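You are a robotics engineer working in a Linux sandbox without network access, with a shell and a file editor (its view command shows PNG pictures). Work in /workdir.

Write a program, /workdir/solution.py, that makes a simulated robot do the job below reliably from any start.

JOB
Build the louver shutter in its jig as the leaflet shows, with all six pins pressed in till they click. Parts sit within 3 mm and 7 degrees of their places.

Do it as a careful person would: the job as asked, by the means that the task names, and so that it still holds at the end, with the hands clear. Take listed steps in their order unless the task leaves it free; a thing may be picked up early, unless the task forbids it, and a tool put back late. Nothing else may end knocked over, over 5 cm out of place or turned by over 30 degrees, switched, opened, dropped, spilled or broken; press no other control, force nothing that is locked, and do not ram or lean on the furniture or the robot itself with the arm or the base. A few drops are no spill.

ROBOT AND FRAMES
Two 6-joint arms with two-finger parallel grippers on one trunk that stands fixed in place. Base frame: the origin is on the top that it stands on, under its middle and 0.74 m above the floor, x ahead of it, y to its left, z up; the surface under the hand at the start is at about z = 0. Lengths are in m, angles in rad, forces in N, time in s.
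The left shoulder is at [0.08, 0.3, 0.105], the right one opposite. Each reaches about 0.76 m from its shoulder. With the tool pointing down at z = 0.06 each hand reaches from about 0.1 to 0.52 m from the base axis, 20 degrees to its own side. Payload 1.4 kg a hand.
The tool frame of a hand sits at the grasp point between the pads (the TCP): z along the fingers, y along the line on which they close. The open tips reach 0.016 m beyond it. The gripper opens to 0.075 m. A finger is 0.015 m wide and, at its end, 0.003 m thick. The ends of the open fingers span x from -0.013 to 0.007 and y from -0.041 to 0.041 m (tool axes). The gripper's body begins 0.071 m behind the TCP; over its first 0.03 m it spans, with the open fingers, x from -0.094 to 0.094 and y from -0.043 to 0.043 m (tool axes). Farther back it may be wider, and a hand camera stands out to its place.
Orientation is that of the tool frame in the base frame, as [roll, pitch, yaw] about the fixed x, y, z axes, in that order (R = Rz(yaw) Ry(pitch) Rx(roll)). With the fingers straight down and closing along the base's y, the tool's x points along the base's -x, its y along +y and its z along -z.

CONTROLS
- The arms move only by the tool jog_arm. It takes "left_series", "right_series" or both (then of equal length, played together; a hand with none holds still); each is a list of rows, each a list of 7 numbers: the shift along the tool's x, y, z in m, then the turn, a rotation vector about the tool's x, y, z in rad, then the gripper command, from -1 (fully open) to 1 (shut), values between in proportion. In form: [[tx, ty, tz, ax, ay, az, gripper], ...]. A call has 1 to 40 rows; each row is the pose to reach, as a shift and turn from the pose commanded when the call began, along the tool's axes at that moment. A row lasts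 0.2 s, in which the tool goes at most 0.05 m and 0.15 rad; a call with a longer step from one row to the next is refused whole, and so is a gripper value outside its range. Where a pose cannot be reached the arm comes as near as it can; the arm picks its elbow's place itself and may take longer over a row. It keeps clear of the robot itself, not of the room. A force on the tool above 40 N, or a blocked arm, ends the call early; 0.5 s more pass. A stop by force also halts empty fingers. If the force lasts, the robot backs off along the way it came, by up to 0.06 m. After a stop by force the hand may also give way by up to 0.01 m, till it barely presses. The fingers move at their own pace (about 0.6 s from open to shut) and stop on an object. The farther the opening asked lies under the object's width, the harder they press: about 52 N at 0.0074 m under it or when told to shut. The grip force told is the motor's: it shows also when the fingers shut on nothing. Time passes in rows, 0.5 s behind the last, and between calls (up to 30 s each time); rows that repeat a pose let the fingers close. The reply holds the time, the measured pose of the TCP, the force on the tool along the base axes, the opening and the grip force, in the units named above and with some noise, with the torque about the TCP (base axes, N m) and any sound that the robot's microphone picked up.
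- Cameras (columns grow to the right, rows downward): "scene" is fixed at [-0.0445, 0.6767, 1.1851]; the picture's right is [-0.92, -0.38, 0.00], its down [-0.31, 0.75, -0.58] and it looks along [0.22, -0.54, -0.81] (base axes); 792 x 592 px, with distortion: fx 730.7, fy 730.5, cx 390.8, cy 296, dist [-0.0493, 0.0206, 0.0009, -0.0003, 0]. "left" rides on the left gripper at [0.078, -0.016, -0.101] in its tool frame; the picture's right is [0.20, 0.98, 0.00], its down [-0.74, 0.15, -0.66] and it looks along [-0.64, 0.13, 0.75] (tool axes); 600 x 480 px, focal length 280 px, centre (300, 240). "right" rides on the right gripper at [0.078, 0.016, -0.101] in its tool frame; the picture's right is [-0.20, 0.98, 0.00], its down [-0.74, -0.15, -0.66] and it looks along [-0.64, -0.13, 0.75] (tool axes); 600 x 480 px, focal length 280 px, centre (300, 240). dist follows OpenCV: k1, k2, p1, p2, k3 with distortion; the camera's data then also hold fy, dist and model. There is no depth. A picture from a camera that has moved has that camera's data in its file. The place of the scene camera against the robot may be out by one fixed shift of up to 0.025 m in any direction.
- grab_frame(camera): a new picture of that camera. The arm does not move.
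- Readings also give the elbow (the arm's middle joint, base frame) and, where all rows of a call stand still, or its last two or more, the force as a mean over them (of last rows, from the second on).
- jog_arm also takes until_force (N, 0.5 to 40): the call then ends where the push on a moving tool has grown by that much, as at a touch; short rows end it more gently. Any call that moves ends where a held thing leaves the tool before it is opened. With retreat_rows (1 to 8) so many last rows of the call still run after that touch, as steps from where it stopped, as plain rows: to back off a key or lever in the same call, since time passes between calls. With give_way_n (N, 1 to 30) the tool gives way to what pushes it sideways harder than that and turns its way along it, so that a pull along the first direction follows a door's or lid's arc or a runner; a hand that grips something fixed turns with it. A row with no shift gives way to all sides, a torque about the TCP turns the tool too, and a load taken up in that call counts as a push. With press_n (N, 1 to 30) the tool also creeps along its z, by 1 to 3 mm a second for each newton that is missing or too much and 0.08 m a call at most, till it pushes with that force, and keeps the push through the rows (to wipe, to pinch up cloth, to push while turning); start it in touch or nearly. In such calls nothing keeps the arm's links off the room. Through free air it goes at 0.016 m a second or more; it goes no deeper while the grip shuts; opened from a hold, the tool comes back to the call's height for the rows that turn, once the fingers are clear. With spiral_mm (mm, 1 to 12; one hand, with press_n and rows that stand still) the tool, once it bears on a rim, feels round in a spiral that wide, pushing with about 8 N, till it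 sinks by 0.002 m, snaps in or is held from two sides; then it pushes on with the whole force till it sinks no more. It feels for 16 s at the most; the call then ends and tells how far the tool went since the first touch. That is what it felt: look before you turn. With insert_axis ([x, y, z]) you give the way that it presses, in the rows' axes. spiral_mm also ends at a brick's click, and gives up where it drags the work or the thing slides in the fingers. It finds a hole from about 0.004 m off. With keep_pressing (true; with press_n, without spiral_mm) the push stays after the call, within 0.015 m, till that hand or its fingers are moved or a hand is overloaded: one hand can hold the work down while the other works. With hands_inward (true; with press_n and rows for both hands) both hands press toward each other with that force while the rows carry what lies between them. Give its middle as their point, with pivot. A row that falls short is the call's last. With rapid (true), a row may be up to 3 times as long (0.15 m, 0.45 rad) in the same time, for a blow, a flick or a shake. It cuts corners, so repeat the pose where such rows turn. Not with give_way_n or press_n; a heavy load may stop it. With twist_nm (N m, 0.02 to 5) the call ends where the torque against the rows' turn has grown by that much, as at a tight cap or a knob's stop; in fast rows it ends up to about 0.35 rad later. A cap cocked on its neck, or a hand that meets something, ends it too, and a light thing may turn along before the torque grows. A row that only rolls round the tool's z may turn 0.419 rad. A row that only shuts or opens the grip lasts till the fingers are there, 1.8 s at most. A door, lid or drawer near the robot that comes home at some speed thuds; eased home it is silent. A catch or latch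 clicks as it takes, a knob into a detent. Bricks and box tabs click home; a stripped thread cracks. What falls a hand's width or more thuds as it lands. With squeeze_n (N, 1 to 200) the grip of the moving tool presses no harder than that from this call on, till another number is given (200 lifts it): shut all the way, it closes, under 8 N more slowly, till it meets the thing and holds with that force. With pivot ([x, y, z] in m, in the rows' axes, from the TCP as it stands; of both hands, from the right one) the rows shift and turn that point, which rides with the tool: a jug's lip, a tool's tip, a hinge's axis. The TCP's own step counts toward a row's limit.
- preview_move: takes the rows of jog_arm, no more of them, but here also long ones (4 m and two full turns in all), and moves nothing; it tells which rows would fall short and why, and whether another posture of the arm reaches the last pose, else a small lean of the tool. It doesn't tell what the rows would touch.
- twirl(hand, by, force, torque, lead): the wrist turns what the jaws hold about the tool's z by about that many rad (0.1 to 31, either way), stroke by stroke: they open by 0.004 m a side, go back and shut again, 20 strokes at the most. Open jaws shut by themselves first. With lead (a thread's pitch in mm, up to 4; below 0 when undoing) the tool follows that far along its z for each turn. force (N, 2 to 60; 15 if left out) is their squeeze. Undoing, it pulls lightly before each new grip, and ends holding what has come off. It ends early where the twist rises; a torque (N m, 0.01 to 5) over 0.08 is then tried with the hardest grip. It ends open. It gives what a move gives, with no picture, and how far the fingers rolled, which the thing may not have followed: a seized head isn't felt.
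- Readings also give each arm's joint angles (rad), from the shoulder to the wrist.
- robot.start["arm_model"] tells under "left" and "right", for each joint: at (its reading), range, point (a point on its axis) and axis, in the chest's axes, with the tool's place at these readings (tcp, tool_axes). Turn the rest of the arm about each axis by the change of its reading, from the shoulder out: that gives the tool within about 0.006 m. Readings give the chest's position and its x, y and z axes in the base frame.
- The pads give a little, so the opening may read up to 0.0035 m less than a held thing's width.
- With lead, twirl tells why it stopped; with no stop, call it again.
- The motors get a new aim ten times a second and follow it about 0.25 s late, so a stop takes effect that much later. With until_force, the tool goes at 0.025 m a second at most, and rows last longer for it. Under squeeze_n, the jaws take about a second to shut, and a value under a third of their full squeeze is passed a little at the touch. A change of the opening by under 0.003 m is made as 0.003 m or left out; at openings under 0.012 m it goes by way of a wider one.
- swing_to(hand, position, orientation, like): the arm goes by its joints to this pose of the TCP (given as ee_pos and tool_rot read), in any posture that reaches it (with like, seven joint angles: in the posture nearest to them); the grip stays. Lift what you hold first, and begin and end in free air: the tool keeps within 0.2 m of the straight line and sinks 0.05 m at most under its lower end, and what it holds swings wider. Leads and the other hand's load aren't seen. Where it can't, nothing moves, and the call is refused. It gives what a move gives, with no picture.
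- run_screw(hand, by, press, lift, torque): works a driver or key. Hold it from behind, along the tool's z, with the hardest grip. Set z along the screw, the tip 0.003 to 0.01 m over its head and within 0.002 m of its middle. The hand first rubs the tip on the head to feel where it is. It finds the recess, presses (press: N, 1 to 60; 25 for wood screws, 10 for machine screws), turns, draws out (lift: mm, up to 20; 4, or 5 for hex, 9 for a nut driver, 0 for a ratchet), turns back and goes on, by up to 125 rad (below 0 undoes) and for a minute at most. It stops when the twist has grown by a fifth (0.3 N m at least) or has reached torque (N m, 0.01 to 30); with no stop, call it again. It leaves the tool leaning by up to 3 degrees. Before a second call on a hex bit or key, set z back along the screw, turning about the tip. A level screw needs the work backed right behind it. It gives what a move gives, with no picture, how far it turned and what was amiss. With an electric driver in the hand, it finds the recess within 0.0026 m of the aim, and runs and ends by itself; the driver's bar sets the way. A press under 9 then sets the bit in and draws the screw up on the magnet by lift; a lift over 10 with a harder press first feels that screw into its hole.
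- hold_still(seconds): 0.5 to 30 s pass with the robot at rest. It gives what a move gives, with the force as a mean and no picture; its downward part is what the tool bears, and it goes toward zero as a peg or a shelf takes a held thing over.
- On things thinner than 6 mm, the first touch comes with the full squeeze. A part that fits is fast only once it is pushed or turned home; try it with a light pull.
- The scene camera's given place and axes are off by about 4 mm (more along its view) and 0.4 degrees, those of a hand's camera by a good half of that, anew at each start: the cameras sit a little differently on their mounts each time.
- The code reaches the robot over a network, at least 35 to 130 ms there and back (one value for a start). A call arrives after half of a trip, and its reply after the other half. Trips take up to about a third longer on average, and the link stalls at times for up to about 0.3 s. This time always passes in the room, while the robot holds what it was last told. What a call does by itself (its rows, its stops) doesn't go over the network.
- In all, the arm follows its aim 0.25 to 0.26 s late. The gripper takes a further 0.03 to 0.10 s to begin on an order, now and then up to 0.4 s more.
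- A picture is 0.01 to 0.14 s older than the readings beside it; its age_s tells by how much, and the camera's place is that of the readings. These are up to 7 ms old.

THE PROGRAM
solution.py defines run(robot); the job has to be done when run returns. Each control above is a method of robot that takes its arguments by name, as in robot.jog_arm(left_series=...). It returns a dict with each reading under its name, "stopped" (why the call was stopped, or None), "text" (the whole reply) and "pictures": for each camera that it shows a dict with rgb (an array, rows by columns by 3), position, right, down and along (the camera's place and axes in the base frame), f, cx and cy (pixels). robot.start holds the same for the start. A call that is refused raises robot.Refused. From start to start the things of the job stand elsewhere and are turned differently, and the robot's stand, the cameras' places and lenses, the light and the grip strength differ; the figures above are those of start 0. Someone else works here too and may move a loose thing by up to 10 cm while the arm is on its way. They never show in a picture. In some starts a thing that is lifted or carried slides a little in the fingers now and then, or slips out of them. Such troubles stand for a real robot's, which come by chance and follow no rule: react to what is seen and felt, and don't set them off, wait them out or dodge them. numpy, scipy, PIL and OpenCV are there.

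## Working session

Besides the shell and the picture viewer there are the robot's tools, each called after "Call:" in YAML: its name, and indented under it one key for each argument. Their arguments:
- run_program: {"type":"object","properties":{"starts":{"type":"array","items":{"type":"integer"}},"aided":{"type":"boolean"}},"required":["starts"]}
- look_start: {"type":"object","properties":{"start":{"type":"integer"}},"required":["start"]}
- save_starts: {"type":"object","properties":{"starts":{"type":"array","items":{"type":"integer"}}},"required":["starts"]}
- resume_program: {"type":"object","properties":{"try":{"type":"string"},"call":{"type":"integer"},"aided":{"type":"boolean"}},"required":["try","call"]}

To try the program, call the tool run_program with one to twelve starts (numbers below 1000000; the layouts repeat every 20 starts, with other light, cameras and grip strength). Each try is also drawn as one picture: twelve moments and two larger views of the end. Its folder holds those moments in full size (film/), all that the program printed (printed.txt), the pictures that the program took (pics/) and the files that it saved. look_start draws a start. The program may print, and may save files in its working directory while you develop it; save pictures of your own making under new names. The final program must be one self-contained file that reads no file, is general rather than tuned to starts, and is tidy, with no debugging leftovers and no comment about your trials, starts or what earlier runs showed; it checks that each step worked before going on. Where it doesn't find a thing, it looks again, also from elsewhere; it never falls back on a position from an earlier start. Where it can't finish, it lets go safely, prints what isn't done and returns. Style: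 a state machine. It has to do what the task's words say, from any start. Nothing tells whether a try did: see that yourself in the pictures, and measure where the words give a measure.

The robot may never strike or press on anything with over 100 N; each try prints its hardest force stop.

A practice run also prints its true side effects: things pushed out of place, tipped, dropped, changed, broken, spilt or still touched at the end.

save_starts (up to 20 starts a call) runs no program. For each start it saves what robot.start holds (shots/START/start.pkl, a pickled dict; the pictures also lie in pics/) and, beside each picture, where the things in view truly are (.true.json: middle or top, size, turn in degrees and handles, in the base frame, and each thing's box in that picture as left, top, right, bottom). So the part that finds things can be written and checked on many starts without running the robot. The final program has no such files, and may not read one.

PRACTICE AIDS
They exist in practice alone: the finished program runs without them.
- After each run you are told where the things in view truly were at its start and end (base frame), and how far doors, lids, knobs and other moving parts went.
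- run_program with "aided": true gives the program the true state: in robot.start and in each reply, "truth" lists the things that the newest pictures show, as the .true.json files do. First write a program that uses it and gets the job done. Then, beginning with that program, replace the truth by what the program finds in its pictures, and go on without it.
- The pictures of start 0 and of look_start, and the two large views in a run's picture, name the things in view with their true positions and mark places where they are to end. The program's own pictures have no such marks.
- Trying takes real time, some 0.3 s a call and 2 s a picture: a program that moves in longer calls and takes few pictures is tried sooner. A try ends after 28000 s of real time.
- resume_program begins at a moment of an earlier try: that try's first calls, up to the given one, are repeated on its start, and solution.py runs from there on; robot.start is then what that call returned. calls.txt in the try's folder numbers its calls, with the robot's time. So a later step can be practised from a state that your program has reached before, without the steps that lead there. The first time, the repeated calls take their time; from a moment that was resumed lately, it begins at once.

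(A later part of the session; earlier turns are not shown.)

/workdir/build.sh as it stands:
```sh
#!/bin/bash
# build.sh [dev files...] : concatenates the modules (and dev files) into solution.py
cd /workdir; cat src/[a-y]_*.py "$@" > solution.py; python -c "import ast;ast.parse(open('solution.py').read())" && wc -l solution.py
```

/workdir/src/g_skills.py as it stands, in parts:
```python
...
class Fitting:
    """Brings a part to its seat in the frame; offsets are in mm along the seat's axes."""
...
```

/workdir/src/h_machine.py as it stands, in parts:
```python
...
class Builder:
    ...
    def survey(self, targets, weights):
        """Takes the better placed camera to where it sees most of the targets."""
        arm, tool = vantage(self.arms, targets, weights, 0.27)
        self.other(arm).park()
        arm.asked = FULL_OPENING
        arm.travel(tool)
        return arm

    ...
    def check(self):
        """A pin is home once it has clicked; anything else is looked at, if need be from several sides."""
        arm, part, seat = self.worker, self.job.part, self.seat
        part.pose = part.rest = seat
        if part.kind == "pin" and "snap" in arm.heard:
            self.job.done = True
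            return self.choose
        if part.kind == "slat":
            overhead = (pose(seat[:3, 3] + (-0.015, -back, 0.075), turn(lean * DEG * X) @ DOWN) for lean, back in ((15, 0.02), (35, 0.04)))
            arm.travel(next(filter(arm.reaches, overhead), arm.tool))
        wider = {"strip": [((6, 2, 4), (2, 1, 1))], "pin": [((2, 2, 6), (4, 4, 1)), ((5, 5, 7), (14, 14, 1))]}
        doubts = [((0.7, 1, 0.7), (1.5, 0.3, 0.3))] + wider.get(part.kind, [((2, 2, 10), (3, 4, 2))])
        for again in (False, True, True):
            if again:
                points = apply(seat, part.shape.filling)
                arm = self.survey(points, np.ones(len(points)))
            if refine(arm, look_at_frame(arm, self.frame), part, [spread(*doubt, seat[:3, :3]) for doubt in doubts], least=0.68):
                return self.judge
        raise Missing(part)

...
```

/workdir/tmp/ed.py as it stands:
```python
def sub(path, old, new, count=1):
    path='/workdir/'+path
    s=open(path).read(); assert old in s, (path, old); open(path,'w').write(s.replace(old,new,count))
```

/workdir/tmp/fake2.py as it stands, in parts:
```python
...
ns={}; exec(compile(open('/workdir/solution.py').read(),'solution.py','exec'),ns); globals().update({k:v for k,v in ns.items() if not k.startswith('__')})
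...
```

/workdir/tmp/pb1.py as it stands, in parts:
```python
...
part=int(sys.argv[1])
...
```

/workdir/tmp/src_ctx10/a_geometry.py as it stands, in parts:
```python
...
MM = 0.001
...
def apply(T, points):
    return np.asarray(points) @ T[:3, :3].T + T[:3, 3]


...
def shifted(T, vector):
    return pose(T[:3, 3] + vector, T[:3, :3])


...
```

```bash
cd /workdir; cat src/g_skills.py
```

```text
# ---------------------------------------------------------------- skills

def plausible(match, body, others, least):
    """Whether a picture bears a match out, and it does not just repeat another part of the same kind."""
    middle, alike = apply(match.motion, body.pose[None, :3, 3]), [other for other in others if other.kind == body.kind]
    return match.count >= 15 and match.share >= least and clearance(middle, alike, table=False)[0] > 1 * MM


def refine(arm, view, body, covariances, pivot=None, least=0.6):
    """Moves a body to where the view shows it and tells whether it did; a wider search has to fit clearly better."""
    others = [other for other in arm.scene if other is not body]
    if body is arm.held and body.shape.hulls:
        view = copy(view)
        view.hidden = np.zeros_like(view.hidden)
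    else:
        others.remove(arm.hand)
    best = Match()
    for covariance in covariances:
        match = locate_body(view, body, others, covariance, pivot)
        if plausible(match, body, others, least) and match.merit > best.merit + 12:
            best = match
        least = max(least, 0.7)
    body.pose = best.motion @ body.pose
    if body is arm.held:
        arm.hold(body, inverse(arm.tool) @ body.pose)
    return best.count > 0


def check_held(arm, view):
    """Measures how the held part lies in the fingers, also if it has slid there."""
    axes, pivot = arm.tool[:3, :3], (arm.held.pose if arm.held.kind == "pin" else arm.tool)[:3, 3]
    sizes = np.array([arm.play * np.array([2, 1.3, 1.5]), (9, 4, 6), (14, 8, 18)])
    if arm.held.kind == "slat" and arm.grip.spot == "sides":
        sizes[:, 1] = np.minimum(sizes[:, 1], (0.8, 0.8, 2))    # seen edge-on, it hardly shows how deep it is held
    near, far, very_far = (spread((along, 0.3, deep), (0.3, tilt, 0.3), axes) for along, deep, tilt in sizes)
    found = refine(arm, view, arm.held, [near, far], pivot, 0.55) or refine(arm, view, arm.held, [very_far], pivot, 0.7)
    arm.play = 0.5 if found else arm.play
    return found


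def look_at_frame(arm, frame):
    """A picture by which the frame, with all that is fitted in it, is brought up to date."""
    view, before = arm.look(frame), frame.pose
    if view.oriented and refine(arm, view, frame, [FRAME_PLAY]):
        for body in arm.scene:
            if body.fitted:
                body.pose = frame.pose @ inverse(before) @ body.pose
    return view


def find_plank(views, part, around):
    """Looks for a plank where it last lay and wherever the first of the views has something unaccounted for."""
    best = -np.inf, part.rest
    for guess in [part.rest] + plank_guesses(views[0], part.shape, around):
        ray = np.r_[unit(guess[:3, 3] - views[0].eye), 0, 0, 0] * 3 * MM
        part.pose, covariance = guess, spread((7, 3, 3), (10, 3, 3), guess[:3, :3]) + np.outer(ray, ray)
        matches = {}
        for view in views + views[::-1]:
            match = matches[view] = locate_body(view, part, around, covariance)
            covariance = np.linalg.inv(np.linalg.inv(covariance) + 0.3 * match.information) + spread(0.8, 0.4)
            found = plausible(match, part, around, 0.72) and match.count >= 40
            part.pose = match.motion @ part.pose
        merit = sum(max(match.merit, -30) for match in matches.values())
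        if found and merit > best[0]:
            best = merit, part.pose
    part.pose = best[1]
    return best[0] > -np.inf


def find_pins(views, heads, around):
    """The pins that the views show near the given spots; each explains its part of the pictures, the clearest first."""
    pins = []
    for (score, found), head in sorted(((fit_pin(views, head, around), head) for head in heads), key=lambda fit: -fit[0][0]):
        if score > 0.3 and any(np.linalg.norm(head - head_of(pin)) < 0.05 for pin in pins):
            score, found = fit_pin(views, head, around + pins)
        if score > 0.3:
            pin = Body("pin", PIN, found)
            pin.doubt, pin.views = 3 * max(0.65 - score, 0), views
            tilt = 2 if found[2, 2] > -0.3 else 7
            match = locate_body(views[-1], pin, around + pins, spread((0.8, 0.8, 0.5), (tilt, tilt, 5)), head)
            if match.share > 0.65 and match.count > 25:
                pin.pose = match.motion @ found
            pins.append(pin)
    return pins


def misfit(part, seat):
    """How far, at its worst, a part is beside its seat and how far it stands proud of it."""
    local, points = inverse(seat) @ part.pose, part.shape.filling
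    if part.kind == "pin":
        points = points * Z
    else:
        local = max(local @ HALF_TURNS, key=np.trace)
    moves = apply(local, points) - points
    return np.abs(moves[:, :2]).max(), moves[:, 2].max()


def squared(in_hand, grip, kind):
    """A part's pose in the hand once the pads have squared it and brought it to the middle."""
    R, middle = in_hand[:3, :3], in_hand[:3, 3]
    if kind == "pin":
        return pose(middle * (1, 0, 1), turn(np.cross(R[:, 2], unit(R[:, 2] * (1, 0, 1)))) @ R)
    face = R @ grip.pose[:3, 1]
    return pose(middle * (1, 0, 1), turn(np.cross(face, Y)) @ R)


def close_on(arm, part, grip):
    """Shuts the fingers and makes sure by their opening that they hold the part."""
    arm.open_to(0)
    excess = arm.opening - grip.width + 1 * MM
    rolled = part.kind == "rail" and part.strayed and abs(abs(excess) - 2 * MM) < 0.8 * MM
    if rolled:
        part.pose = part.pose @ pose(rotation=turn(90 * DEG * X))
    if rolled or abs(excess) > 2.5 * MM:
        arm.let_go(grip.opening)
        raise Trouble(f"the fingers do not have the {part.kind} as planned")
    arm.hold(part, squared(inverse(arm.tool) @ part.pose, grip, part.kind))
    arm.play = 1.3


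def sight(arm, part, loose):
    """Looks for a resting part where it is taken to lie, and a little way round."""
    def doubt(size):
        askew = spread(2, (5, 2, 1), part.pose[:3, :3]) if part.strayed else 0
        return spread((1.5 * size, 1.5 * size, 0.3 + 0.2 * size), 0.01) + spread(0.01, size * np.array([0.6, 0.3, 0.6]), part.pose[:3, :3]) + askew

    view = arm.look()
    if part.kind == "pin" and part.pose[2, 2] < 0.7:
        around, head = obstacles(arm, part), head_of(part)
        heads = [head] + [spot for spot in round_spots(view, around) if np.linalg.norm(spot - head) < 0.025 * loose]
        found = find_pins(part.views + [view], heads, around)
        if not found:
            raise Missing(part)
        part.pose, part.views = found[0].pose, found[0].views[-4:]
    elif not (refine(arm, view, part, [doubt(loose), doubt(3.5)], least=0.65) or refine(arm, view, part, [doubt(7)], least=0.75)):
        raise Missing(part)
    part.rest = part.pose


def pick_up(arm, part, grip):
    def confirm(loose, least_room):
        planned = part.pose
        sight(arm, part, loose)
        change = gap(planned, part.pose)
        if np.linalg.norm(change[:3]) + 0.05 * np.linalg.norm(change[3:]) > 12 * MM or pick_room(arm, part, grip) < least_room:
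            raise Trouble(f"the {part.kind} lies otherwise than planned for")

    arm.asked, arm.grip = grip.opening, grip
    arm.failures.append(grip.on(part.pose))
    arm.travel(grip.on(part.pose, 0.03))
    confirm(1.3, 0.5 * MM)
    with arm.backing_off(0.035):
        if part.kind != "rail" and grip.opening - grip.width < 16 * MM:
            arm.settle(grip.on(part.pose, 0.013))
            confirm(0.6, -0.1 * MM)
        arm.creep(grip.on(part.pose), step=0.003)
        close_on(arm, part, grip)
    arm.failures.pop()
    arm.withdraw(0.04)
    check_held(arm, arm.look())


def top_of(part):
    """The point of a resting part's surface that lies over a pin's head or a plank's middle."""
    if part.kind == "pin":
        return head_of(part) + 7.5 * MM * Z
    return part.pose[:3, 3] + Z / np.max(np.abs(part.pose[2, :3]) / part.shape.boxes[0, 1])


def move_aside(arm, part, tool):
    """Rolls a pin, or drags a plank, under the shut fingertips, away from what it lies against."""
    rolls = part.kind == "pin"
    aside = unit(np.cross(Z, part.pose[:3, 2 * rolls]))
    core = apply(part.pose, np.outer((-14, -7, 0, 7), Z) * MM if rolls else part.shape.filling)
    aside = max((aside, -aside), key=lambda way: clearance(core + (4 if rolls else 12) * MM * way, obstacles(arm, part)).sum())
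    arm.asked = 0
    arm.travel(shifted(tool, 0.025 * Z))
    arm.look()
    arm.settle(shifted(tool, 4 * MM * Z))
    arm.creep(shifted(tool, -2.5 * MM * Z), shifted(tool, 14 * MM * aside - 2.5 * MM * Z), step=0.001, strained=True)
    arm.rise(0.04)
    arm.open_to(0.04)
    part.pose, part.views = shifted(part.pose, (6 if rolls else 10) * MM * aside), []
    sight(arm, part, 2)


def put_down(arm):
    part, tool = arm.held, resting_place(arm)
    arm.travel(shifted(tool, 0.035 * Z))
    arm.look()
    arm.creep(tool, step=0.003)
    arm.let_go(arm.grip.opening)
    part.rest = part.pose
    arm.rise(0.04)


def hand_over(giver, taker, grip, place):
    part = giver.held
    giver.travel(place @ inverse(giver.in_hand))
    check_held(giver, giver.look())
    taker.asked, taker.grip = grip.opening, grip
    taker.travel(grip.on(part.pose, 0.045))

    def spot(view, *sizes):
        ray = unit(part.pose[:3, 3] - view.eye)
        axes = np.linalg.svd(ray[None])[2].T
        return refine(taker, view, part, [spread((min(size, 1.5) if part.kind == "pin" else size, size, size), size / 2.5, axes) for size in sizes])

    with taker.backing_off(0.04):
        seen = spot(taker.look(), 2, 6)
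        taker.settle(grip.on(part.pose, 0.016))
        if not spot(taker.snap(), 1.5, 4) and not seen:
            raise Trouble(f"the {taker.side} camera does not show the {part.kind} in the other hand")
        taker.creep(grip.on(part.pose), step=0.003)
        close_on(taker, part, grip)
    giver.let_go(giver.grip.opening)
    giver.withdraw(0.045)
    taker.jog([taker.aim])


class Fitting:
    """Brings a part to its seat in the frame; offsets are in mm along the seat's axes."""

    def __init__(self, arm, frame, seat, part):
        self.arm, self.frame, self.seat, self.part = arm, frame, seat, part

    @property
    def far(self):
        """Which end of a plank points away from the camera."""
        return -np.sign(self.arm.in_hand[0, 0])

    def goal(self, x, y, z, tilt=0.0):
        return self.frame.pose @ self.seat @ place(x, y, z, turn(-tilt * DEG * Y)) @ inverse(self.arm.in_hand)

    def offset(self, along=0):
        return apply(inverse(self.frame.pose @ self.seat) @ self.arm.tool @ self.arm.in_hand, along * MM * X) / MM

    def height(self, along=0):
        return self.offset(along)[2]

    def check(self):
        view = look_at_frame(self.arm, self.frame)
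        if not view.oriented or not (check_held(self.arm, view) or self.part.kind == "pin"):
            raise Trouble(f"the picture does not show both the frame and the {self.part.kind} in the hand")
        return view

    def approach(self, x, y, near, tilt=0.0):
        self.check()
        self.arm.settle(self.goal(x, y, near, tilt))
        return self.check()

    def push(self, *offsets, step=0.0015, highest=np.inf):
        """Creeps through the offsets in touch with the frame, and tells how far the hand is held off the last."""
        self.arm.play = 1.3
        free = self.arm.creep(*(self.goal(*offset) for offset in offsets), step=step, strained=True)
        if not free or self.height() > highest:
            raise Trouble(f"the {self.part.kind} does not go in")
        return gap(self.goal(*offsets[-1]), self.arm.tool)[:3] @ self.seat[:3, :3] / MM

    def fit(self):
        """Fits the held part and lets it go, or else draws it out again."""
        hover = KINDS[self.part.kind].hover / MM
        self.arm.travel(self.goal(0, 0, hover))
        try:
            opening = getattr(self, self.part.kind)()
        except Trouble:
            self.arm.slide(self.arm.tool @ pose((hover - self.height()) * MM * self.arm.in_hand[:3, 2]), step=0.004)
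            raise
        self.arm.let_go(opening)
        self.part.fitted = True
        self.arm.withdraw(0.035)

    def rail(self):
        """The near end goes into its pocket first and is drawn against its back; then the far end comes down."""
        far = self.far
        self.approach(3 * far, 0, 36, 4 * far)
        self.push((3 * far, 0, 34, 4 * far), (3 * far, 0, 25, 4 * far), (-4 * far, 0, 25, 4 * far), step=0.001)
        self.push((-3 * far, 0, 18), step=0.001, highest=22)
        self.push((0, 0, 14), (0, 0, -2), step=0.002, highest=3.5)
        return 0.04

    def slat(self):
        """Like the rail. Where the hand has no room to follow, it is let go in its grooves and slides home."""
        short = shortfall(self.arm, self.part, self.frame.pose @ self.seat, self.arm.in_hand, self.arm.grip.width)
        if short is None:
            raise Trouble("the hand has no room at this slat's grooves")
        far, short = self.far, short / MM
        self.approach(1.5 * far, -1, 50, 5 * far)
        for start, depth in ((48, 33), (35, 27)):
            self.push((1.5 * far, -1, start, 5 * far), (1.5 * far, -0.8, depth, 5 * far), (-8 * far, -1, depth, 5 * far))
            if self.offset()[0] * far > -6.3:
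                break                                       # the groove's back holds it
        held_back, beside, above = self.push((-7 * far, -1, depth - 10), step=0.001)
        self.check()
        if held_back * far < 1.8 or abs(beside) > 3.2 or above > 2 or max(self.height(-76), self.height(76)) > 29.5:
            raise Trouble("the slat does not enter its grooves")
        if short < 20:
            beside = self.push((0, 0, 20), (0, 0, short), step=0.002, highest=short + 6)[1]
            if abs(beside) > 4.5 or self.arm.force > 20:
                raise Trouble("the slat does not slide in its grooves")
        return 0.012

    def strip(self):
        """It comes down a little outside and slides in against the frame's end rails."""
        out = np.sign(self.seat[:3, 3] @ self.seat[:3, 1])
        self.approach(0, 3 * out, 9)
        self.push((0, 3 * out, 1), (0, -3 * out, 0.5), (0, -3 * out, -1), step=0.001)
        return 0.04

    def pin(self):
        """Its point goes into the strip's hole first, and takes that along while it feels for the frame's."""
        view, seat = self.approach(0, 0, 20), self.frame.pose @ self.seat
        strip = min((body for body in self.arm.scene if body.kind == "strip"), key=lambda body: np.linalg.norm(gap(seat, body.pose)[:3]))
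        refine(self.arm, view, strip, [spread((across, along, 0.2), (0.1, 0.1, 0.3 * across)) for across, along in ((0.7, 0.7), (2, 5))])
        holes = apply(inverse(seat) @ strip.pose, np.outer((-170, 0, 170), X) * MM)[:, :2] / MM
        x, y = min(holes, key=np.linalg.norm)
        self.push((x, y, 18), (x, y, 10.5), (0, 0, 10), (0, 0, 6.5), highest=10)
        inward, lift = -np.sign(self.seat[0, 3]), []
        for x, y in ((0, 0), (2.5 * inward, 0), (-2.5 * inward, 0), (0, 2), (0, -2), (4.5 * inward, 0)):
            self.push(*[(x, y, z) for z in lift], (x, y, 1.5))
            if self.height() < 6.6:
                self.click(x, y, -2)
                return 0.022
            lift = [11]
        raise Trouble("the pin does not find the frame's hole")

    def click(self, x, y, first):
        """Pushes harder step by step till the pin clicks or the hand swerves, and eases off again."""
        for depth in range(first, -15, -3):
            if "snap" in self.arm.heard or self.arm.force > 33 or np.linalg.norm(self.offset()[:2] - (x, y)) > 4.5:
                break
            if not self.arm.creep(self.goal(x, y, depth), step=0.0015, strained=True):
                break
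        self.arm.slide(self.goal(x, y, self.height() + 1))

    def press(self, proud):
        """Pushes a part that stands proud home with the shut fingertips."""
        self.arm.asked = 0
        self.arm.travel(self.goal(0, 0, proud + 25))
        look_at_frame(self.arm, self.frame)
        self.arm.settle(self.goal(0, 0, proud + 4))
        if self.part.kind == "pin":
            self.click(0, 0, 1)
        else:
            self.arm.creep(self.goal(0, 0, -2), step=0.0015, strained=True)
        self.arm.slide(self.goal(0, 0, proud + 25))
```

```bash
cd /workdir; cat tmp/fake2.py | head -90; cat dev/rec.py
```

```text
# kinematic stand-in with vision that always agrees (or fails at random): exercises every state
import sys,pickle,numpy as np,time
ns={}; exec(compile(open('/workdir/solution.py').read(),'solution.py','exec'),ns); globals().update({k:v for k,v in ns.items() if not k.startswith('__')})
N,P=int(sys.argv[1]),float(sys.argv[2]); rg=np.random.default_rng(N); ARMS={}
class Fake:
    class Refused(Exception): pass
    def __init__(s,n):
        s.start=pickle.load(open(f'/workdir/shots/{n}/start.pkl','rb')); s.r=dict(s.start)
    def jog_arm(s,**kw):
        for h in ('left','right'):
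            if h+'_series' in kw:
                row=kw[h+'_series'][-1]; T=read_pose(s.r,h)@pose(row[:3],turn(row[3:6])); o=0.0375*(1-row[6]); a=ARMS.get(h)
                if o==0 and a.grip and rg.random()>P/30: o=a.grip.width-0.001
                s.r=dict(s.r); s.r[h+'_ee_pos']=T[:3,3]; s.r[h+'_tool_rot']=Rotation.from_matrix(T[:3,:3]).as_euler('xyz'); s.r[h+'_opening']=o
        s.r=dict(s.r,text='',stopped=None,heard='snap' if rg.random()>(0.97 if P else 0) else ''); return s.r
    def grab_frame(s,camera): return {'pictures':{camera:s.start['pictures'][camera]}}
def fj(a,p):
    ARMS[a.side]=a; a.model=Calibration(a.chain,pose((-0.284,-{0:-.055,7:-.005,6:.095}.get(N,.045),0)),a.model.q); a.carry(); return True
Arm.find_jig=fj; Arm.orient=lambda *a:True
def lb(view,body,*a):
    m=Match()
    if rg.random()>P: m.count,m.share,m.merit=80,.9,50
    return m
ns['locate_body']=lb
HEADS=[]
while len(HEADS)<6:
    p=rg.uniform((-.1,-.49),(.27,-.21)); z=support(p+0.02*SPINS[::4,:2,0],kit()[:2])
    if z.max()<0.013 and np.ptp(z)<1e-3 and all(np.linalg.norm(p-h[:2,3])>.03 for h in HEADS):
        G=list(pin_poses(np.r_[p,z[0]+.0075])); HEADS.append(G[rg.integers(24)] if len(HEADS)>1 else G[-1] if len(HEADS) else G[rg.integers(36,48)])
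def rs(view,around,count=12):
    n=sum(b.kind=='pin' and b.fitted for b in around); TAKEN[:]=TAKEN[-n:] if n else []
    return [h[:3,3] for k,h in enumerate(HEADS) if k not in TAKEN and view.shows(view.project(h[:3,3]))]
TAKEN=[]
def fp(views,head,around):
    d=[np.linalg.norm(h[:3,3]-head) for h in HEADS]; k=int(np.argmin(d))
    if d[k]>0.012 or rg.random()<P or any(b.kind=='pin' and np.linalg.norm(b.pose[:3,3]-head)<0.012 for b in around): return -1,None
    return 0.7,HEADS[k]
co=ns['close_on']
def co2(arm,part,grip):
    co(arm,part,grip)
    if part.kind=='pin' and part.pose[2,3]<0.04: TAKEN.append(int(np.argmin([np.linalg.norm(h[:3,3]-part.pose[:3,3]) for h in HEADS]))); print('pin',arm.side,grip.spot,'%.2f'%grip.cost,part.pose[2,2].round(2))
ns['close_on']=co2; ns['fit_pin']=fp; ns['round_spots']=rs; ns['plank_guesses']=lambda *a:[]
t=time.time(); ns['run'](Fake(N)); print(time.time()-t)

# ---- development recorder
import pickle, time, sys, traceback
np.set_printoptions(precision=2, suppress=True, linewidth=200)
LOG, VIEWS, SAVES, OUT, last_view = [], [], {}, open('log.txt', 'w'), [None]
BEGUN, CAP_SECONDS = time.time(), 4300
def md(g): return np.asarray(g) * np.r_[[1e3] * 3, [1 / DEG] * 3]
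def fm(v, p=1): return '[' + ' '.join('%.*f' % (p, x) for x in v) + ']'
def note(*a): print(REC.n, *a, file=OUT, flush=True)
class Rec:
    def __init__(self, robot):
        self.r, self.start, self.n, self.Refused, self.t = robot, robot.start, 0, robot.Refused, 0
    def __getattr__(self, name):
        def call(**kw):
            self.n += 1
            if time.time() - BEGUN > CAP_SECONDS or self.n > 1800: raise RuntimeError('development cap reached')
            out = getattr(self.r, name)(**kw)
            if name != 'grab_frame':
                self.t = out['t']
                LOG.append(('call', self.n, name, kw, {k: v for k, v in out.items() if k != 'pictures'}))
                extra = [l for l in out['text'].split('\n') if l and not l.startswith(('t:', 'left_', 'right_', 'chest', 'left joints', 'right joints'))]
                if extra: note('   TEXT', extra)
            elif out.get('truth'):
                LOG.append(('pic', self.n, kw['camera'], out.get('truth')))
            return out
        return call
def callers(): return '<'.join(f.name for f in traceback.extract_stack()[::-1] if not f.name.startswith('w_') and f.name not in ('callers', 'look', 'snap', 'look_at_frame'))[:28].split('<run')[0]
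def record(arm, view):
    VIEWS[-1].update(camera=view.camera.copy(), tool=arm.tool, opening=arm.opening, mount=arm.mount, scene=[(b.kind, b.pose.copy(), b.fixed) for b in arm.scene], hands=[b.shape.boxes[0, :, 1] for b in arm.scene if b.kind == 'hand'])
def patch():
    global refine, locate_body, locate_camera, sight
    sight0 = sight
    def w_sight(arm, part, loose):
        old = part.pose; sight0(arm, part, loose); record(arm, last_view[0])
        if part.kind == 'pin': note('      pin at', fm(part.pose[:3, 3] / MM), fm(part.pose[:3, 2], 2), fm(md(gap(old, part.pose))))
    sight = w_sight
    snap, orient, creep, refine0, lb, lc = Arm.snap, Arm.orient, Arm.creep, refine, locate_body, locate_camera
    last = {'m': Match()}
    def w_snap(arm):
        view = last_view[0] = snap(arm); VIEWS.append(dict(tag=callers(), n=REC.n, h=arm.side, f=view.focal)); record(arm, view); return view
    def w_lb(*a, **k): last['m'] = lb(*a, **k); last.setdefault('all', []).append(last['m']); return last['m']
    def w_lc(*a, **k): last['m'] = lc(*a, **k); return last['m']
    def w_orient(arm, view, *a):
        old = arm.tool; ok = orient(arm, view, *a); record(arm, view); m = last['m']
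        note('  ', arm.side[0], VIEWS[-1]['tag'], 'orient', 'ok' if ok else 'FAILED', m.count, '%.2f' % m.share, fm(md(gap(old, arm.tool)))); return ok
    def w_refine(arm, view, body, *a, **k):
        old = body.pose; last['all'] = []; ok = refine0(arm, view, body, *a, **k); record(arm, view); g = gap(old, body.pose)
        if body is arm.held or body.kind == 'pin' and body.pose[2, 3] > 0.08: R = arm.tool[:3, :3]; g = np.r_[g[:3] @ R, g[3:] @ R]
        if body.kind != 'frame' or not ok: note('     ', body.kind, 'held' if body is arm.held else 'at ' + fm(body.pose[:3, 3] / MM), 'ok' if ok else 'FAILED', ' / '.join('%d %.2f %.0f' % (m.count, m.share, m.merit) for m in last['all']), fm(md(g)))
        return ok
    def w_creep(arm, *goals, **k):
        ok = creep(arm, *goals, **k); note('  ', arm.side[0], callers(), 'miss', fm(md(gap(goals[-1], arm.tool))), 'F', fm(arm.reply[arm.side + '_wrist_force']), arm.opening); return ok
    Arm.snap, Arm.orient, Arm.creep, refine, locate_body, locate_camera = w_snap, w_orient, w_creep, w_refine, w_lb, w_lc
import io
def shared(): return dict(robot=REC, PIN=PIN, LEAFLET=LEAFLET, WALL=WALL, RAIL=RAIL, SLAT=SLAT, STRIP=STRIP, **{c.__name__: c for c in (Shape, Body, Arm, Chain, Calibration, Grip, Job)})
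def freeze(b, state):
    names = {id(v): k for k, v in shared().items()}
    class P(pickle.Pickler):
        def persistent_id(s, o): return names.get(id(o), 'reply' if isinstance(o, dict) and 'left_ee_pos' in o else 'view' if isinstance(o, View) else None)
    f = io.BytesIO(); P(f).dump({k: v for k, v in vars(b).items() if k not in STATES + ['trouble', 'faults']})
    import zlib
    return dict(state=state, job=b.job.name if b.job else None, blob=zlib.compress(f.getvalue()))
def thaw(b, s):
    import zlib
    class U(pickle.Unpickler):
        def persistent_load(u, k): return REC.r.start if k == 'reply' else shared().get(k)
    vars(b).update(U(io.BytesIO(zlib.decompress(s['blob']))).load())
    for x in [b] + b.scene + b.lost: x.views = []
RESUME = None
def tweak(b): pass
def run(robot):
    global REC
    REC = Rec(robot); patch()
    if RESUME: REC.start = RESUME['start']; REC.n = RESUME['n']
    b = Builder(REC); tweak(b)
    def wrap(name, f):
        def w_state():
            note('%s t=%.0f cpu=%.0f' % (name.upper(), REC.t, time.process_time()), b.job.name if b.job else '', b.trouble if name == 'recover' else '')
            if name in ('choose', 'route', 'search', 'press', 'make_room'): SAVES[REC.n] = freeze(b, name)
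            if name == 'fetch': note('  plan', b.plan[1].side, b.plan[2].spot, '%.2f' % b.plan[2].cost, fm(b.plan[0].pose[:3, 3] / MM), fm(b.plan[2].on(b.plan[0].pose)[:3, 2], 2))
            if name == 'hand_over': note('  plan', b.plan[0].spot, '%.2f' % b.plan[0].cost, fm(b.plan[1][:3, 3] / MM), fm(b.plan[0].on(b.plan[1])[:3, 2], 2))
            if name == 'judge': note('  OFF', b.job.name, fm(md(gap(np.eye(4), inverse(b.seat) @ b.job.part.pose))), fm(np.array(misfit(b.job.part, b.seat)) / MM))
            if name == 'recover' and not isinstance(b.trouble, Trouble): note(''.join(traceback.format_exception(b.trouble)))
            known = list(b.scene)
            nxt = f()
            if name == 'search':
                if VIEWS: record([a for a in b.arms if a.side == VIEWS[-1]['h']][0], last_view[0])
                for x in b.scene:
                    if x not in known and not any(y.kind == x.kind and np.linalg.norm(gap(x.pose, y.pose)[:3]) < 0.004 for y in known): note('  FOUND', x.kind, fm(x.pose[:3, 3] / MM), fm(turn_of(x.pose[:3, :3]) / DEG, 0), 'doubt %.1f' % x.doubt)
            return nxt
        return w_state
    for name in STATES:
        if hasattr(b, name): setattr(b, name, wrap(name, getattr(b, name)))
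    try:
        if RESUME: thaw(b, RESUME['save'])
        b.run(getattr(b, RESUME['save']['state'] if RESUME else 'find_jig'))
    except Exception:
        note(traceback.format_exc()); raise
    finally:
        pickle.dump((LOG, VIEWS, SAVES, REC.start), open('log.pkl', 'wb'))
STATES = 'find_jig calibrate choose search fetch route hand_over fit check judge recover finish press put_down give_up make_room'.split()
```

```bash
cd /workdir/tmp; export OMP_NUM_THREADS=1; cat ed.py; python - <<'E'
from ed import sub
sub('src/h_machine.py','''        for again in (False, True, True):
            if again:
                points = apply(seat, part.shape.filling)
                arm = self.survey(points, np.ones(len(points)))
''','''        for attempt in range(3):
            if attempt:
                points = apply(seat, part.shape.filling)
                arm = self.survey(points, np.ones(len(points)))
                part.pose = shifted(seat, 4 * attempt * MM * Z) if part.kind == "pin" else seat
''')
s=open('fake2.py').read()
if 'push0' not in s:
    s=s.replace("t=time.time(); ns['run']","push0=Fitting.push\ndef push1(f,*a,**k):\n    r=push0(f,*a,**k); r[0]+=3*f.far*(rg.random()>P); return r\nFitting.push=push1\nt=time.time(); ns['run']")
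    open('fake2.py','w').write(s)
E
cd ..; ./build.sh; cd tmp; timeout 250 python fake2.py 3 0.0 2>&1 | tail -15;  timeout 250 python fake2.py 5 0.15 2>&1 | tail -25
```

```text
def sub(path, old, new, count=1):
    path='/workdir/'+path
    s=open(path).read(); assert old in s, (path, old); open(path,'w').write(s.replace(old,new,count))
2205 solution.py
pin left shank 0.20 -0.78
pin right shank 0.20 -1.0
pin right shank 0.30 -0.0
pin right shank 0.30 -0.0
pin right head 0.30 -0.0
pin left head 0.47 -0.0
the shutter is built
67.07615613937378
trouble: a slat is not where it was
pin right head 0.30 0.0
pin right shank 0.20 -0.78
pin right shank 0.52 0.0
pin right shank 0.75 -0.0
pin right head 0.47 0.0
pin right shank 0.20 -1.0
the shutter is built
76.64389491081238
```

```bash
cd /workdir; cp -r src tmp/src_ctx11; ./build.sh dev/rec.py
```

```text
2306 solution.py
```

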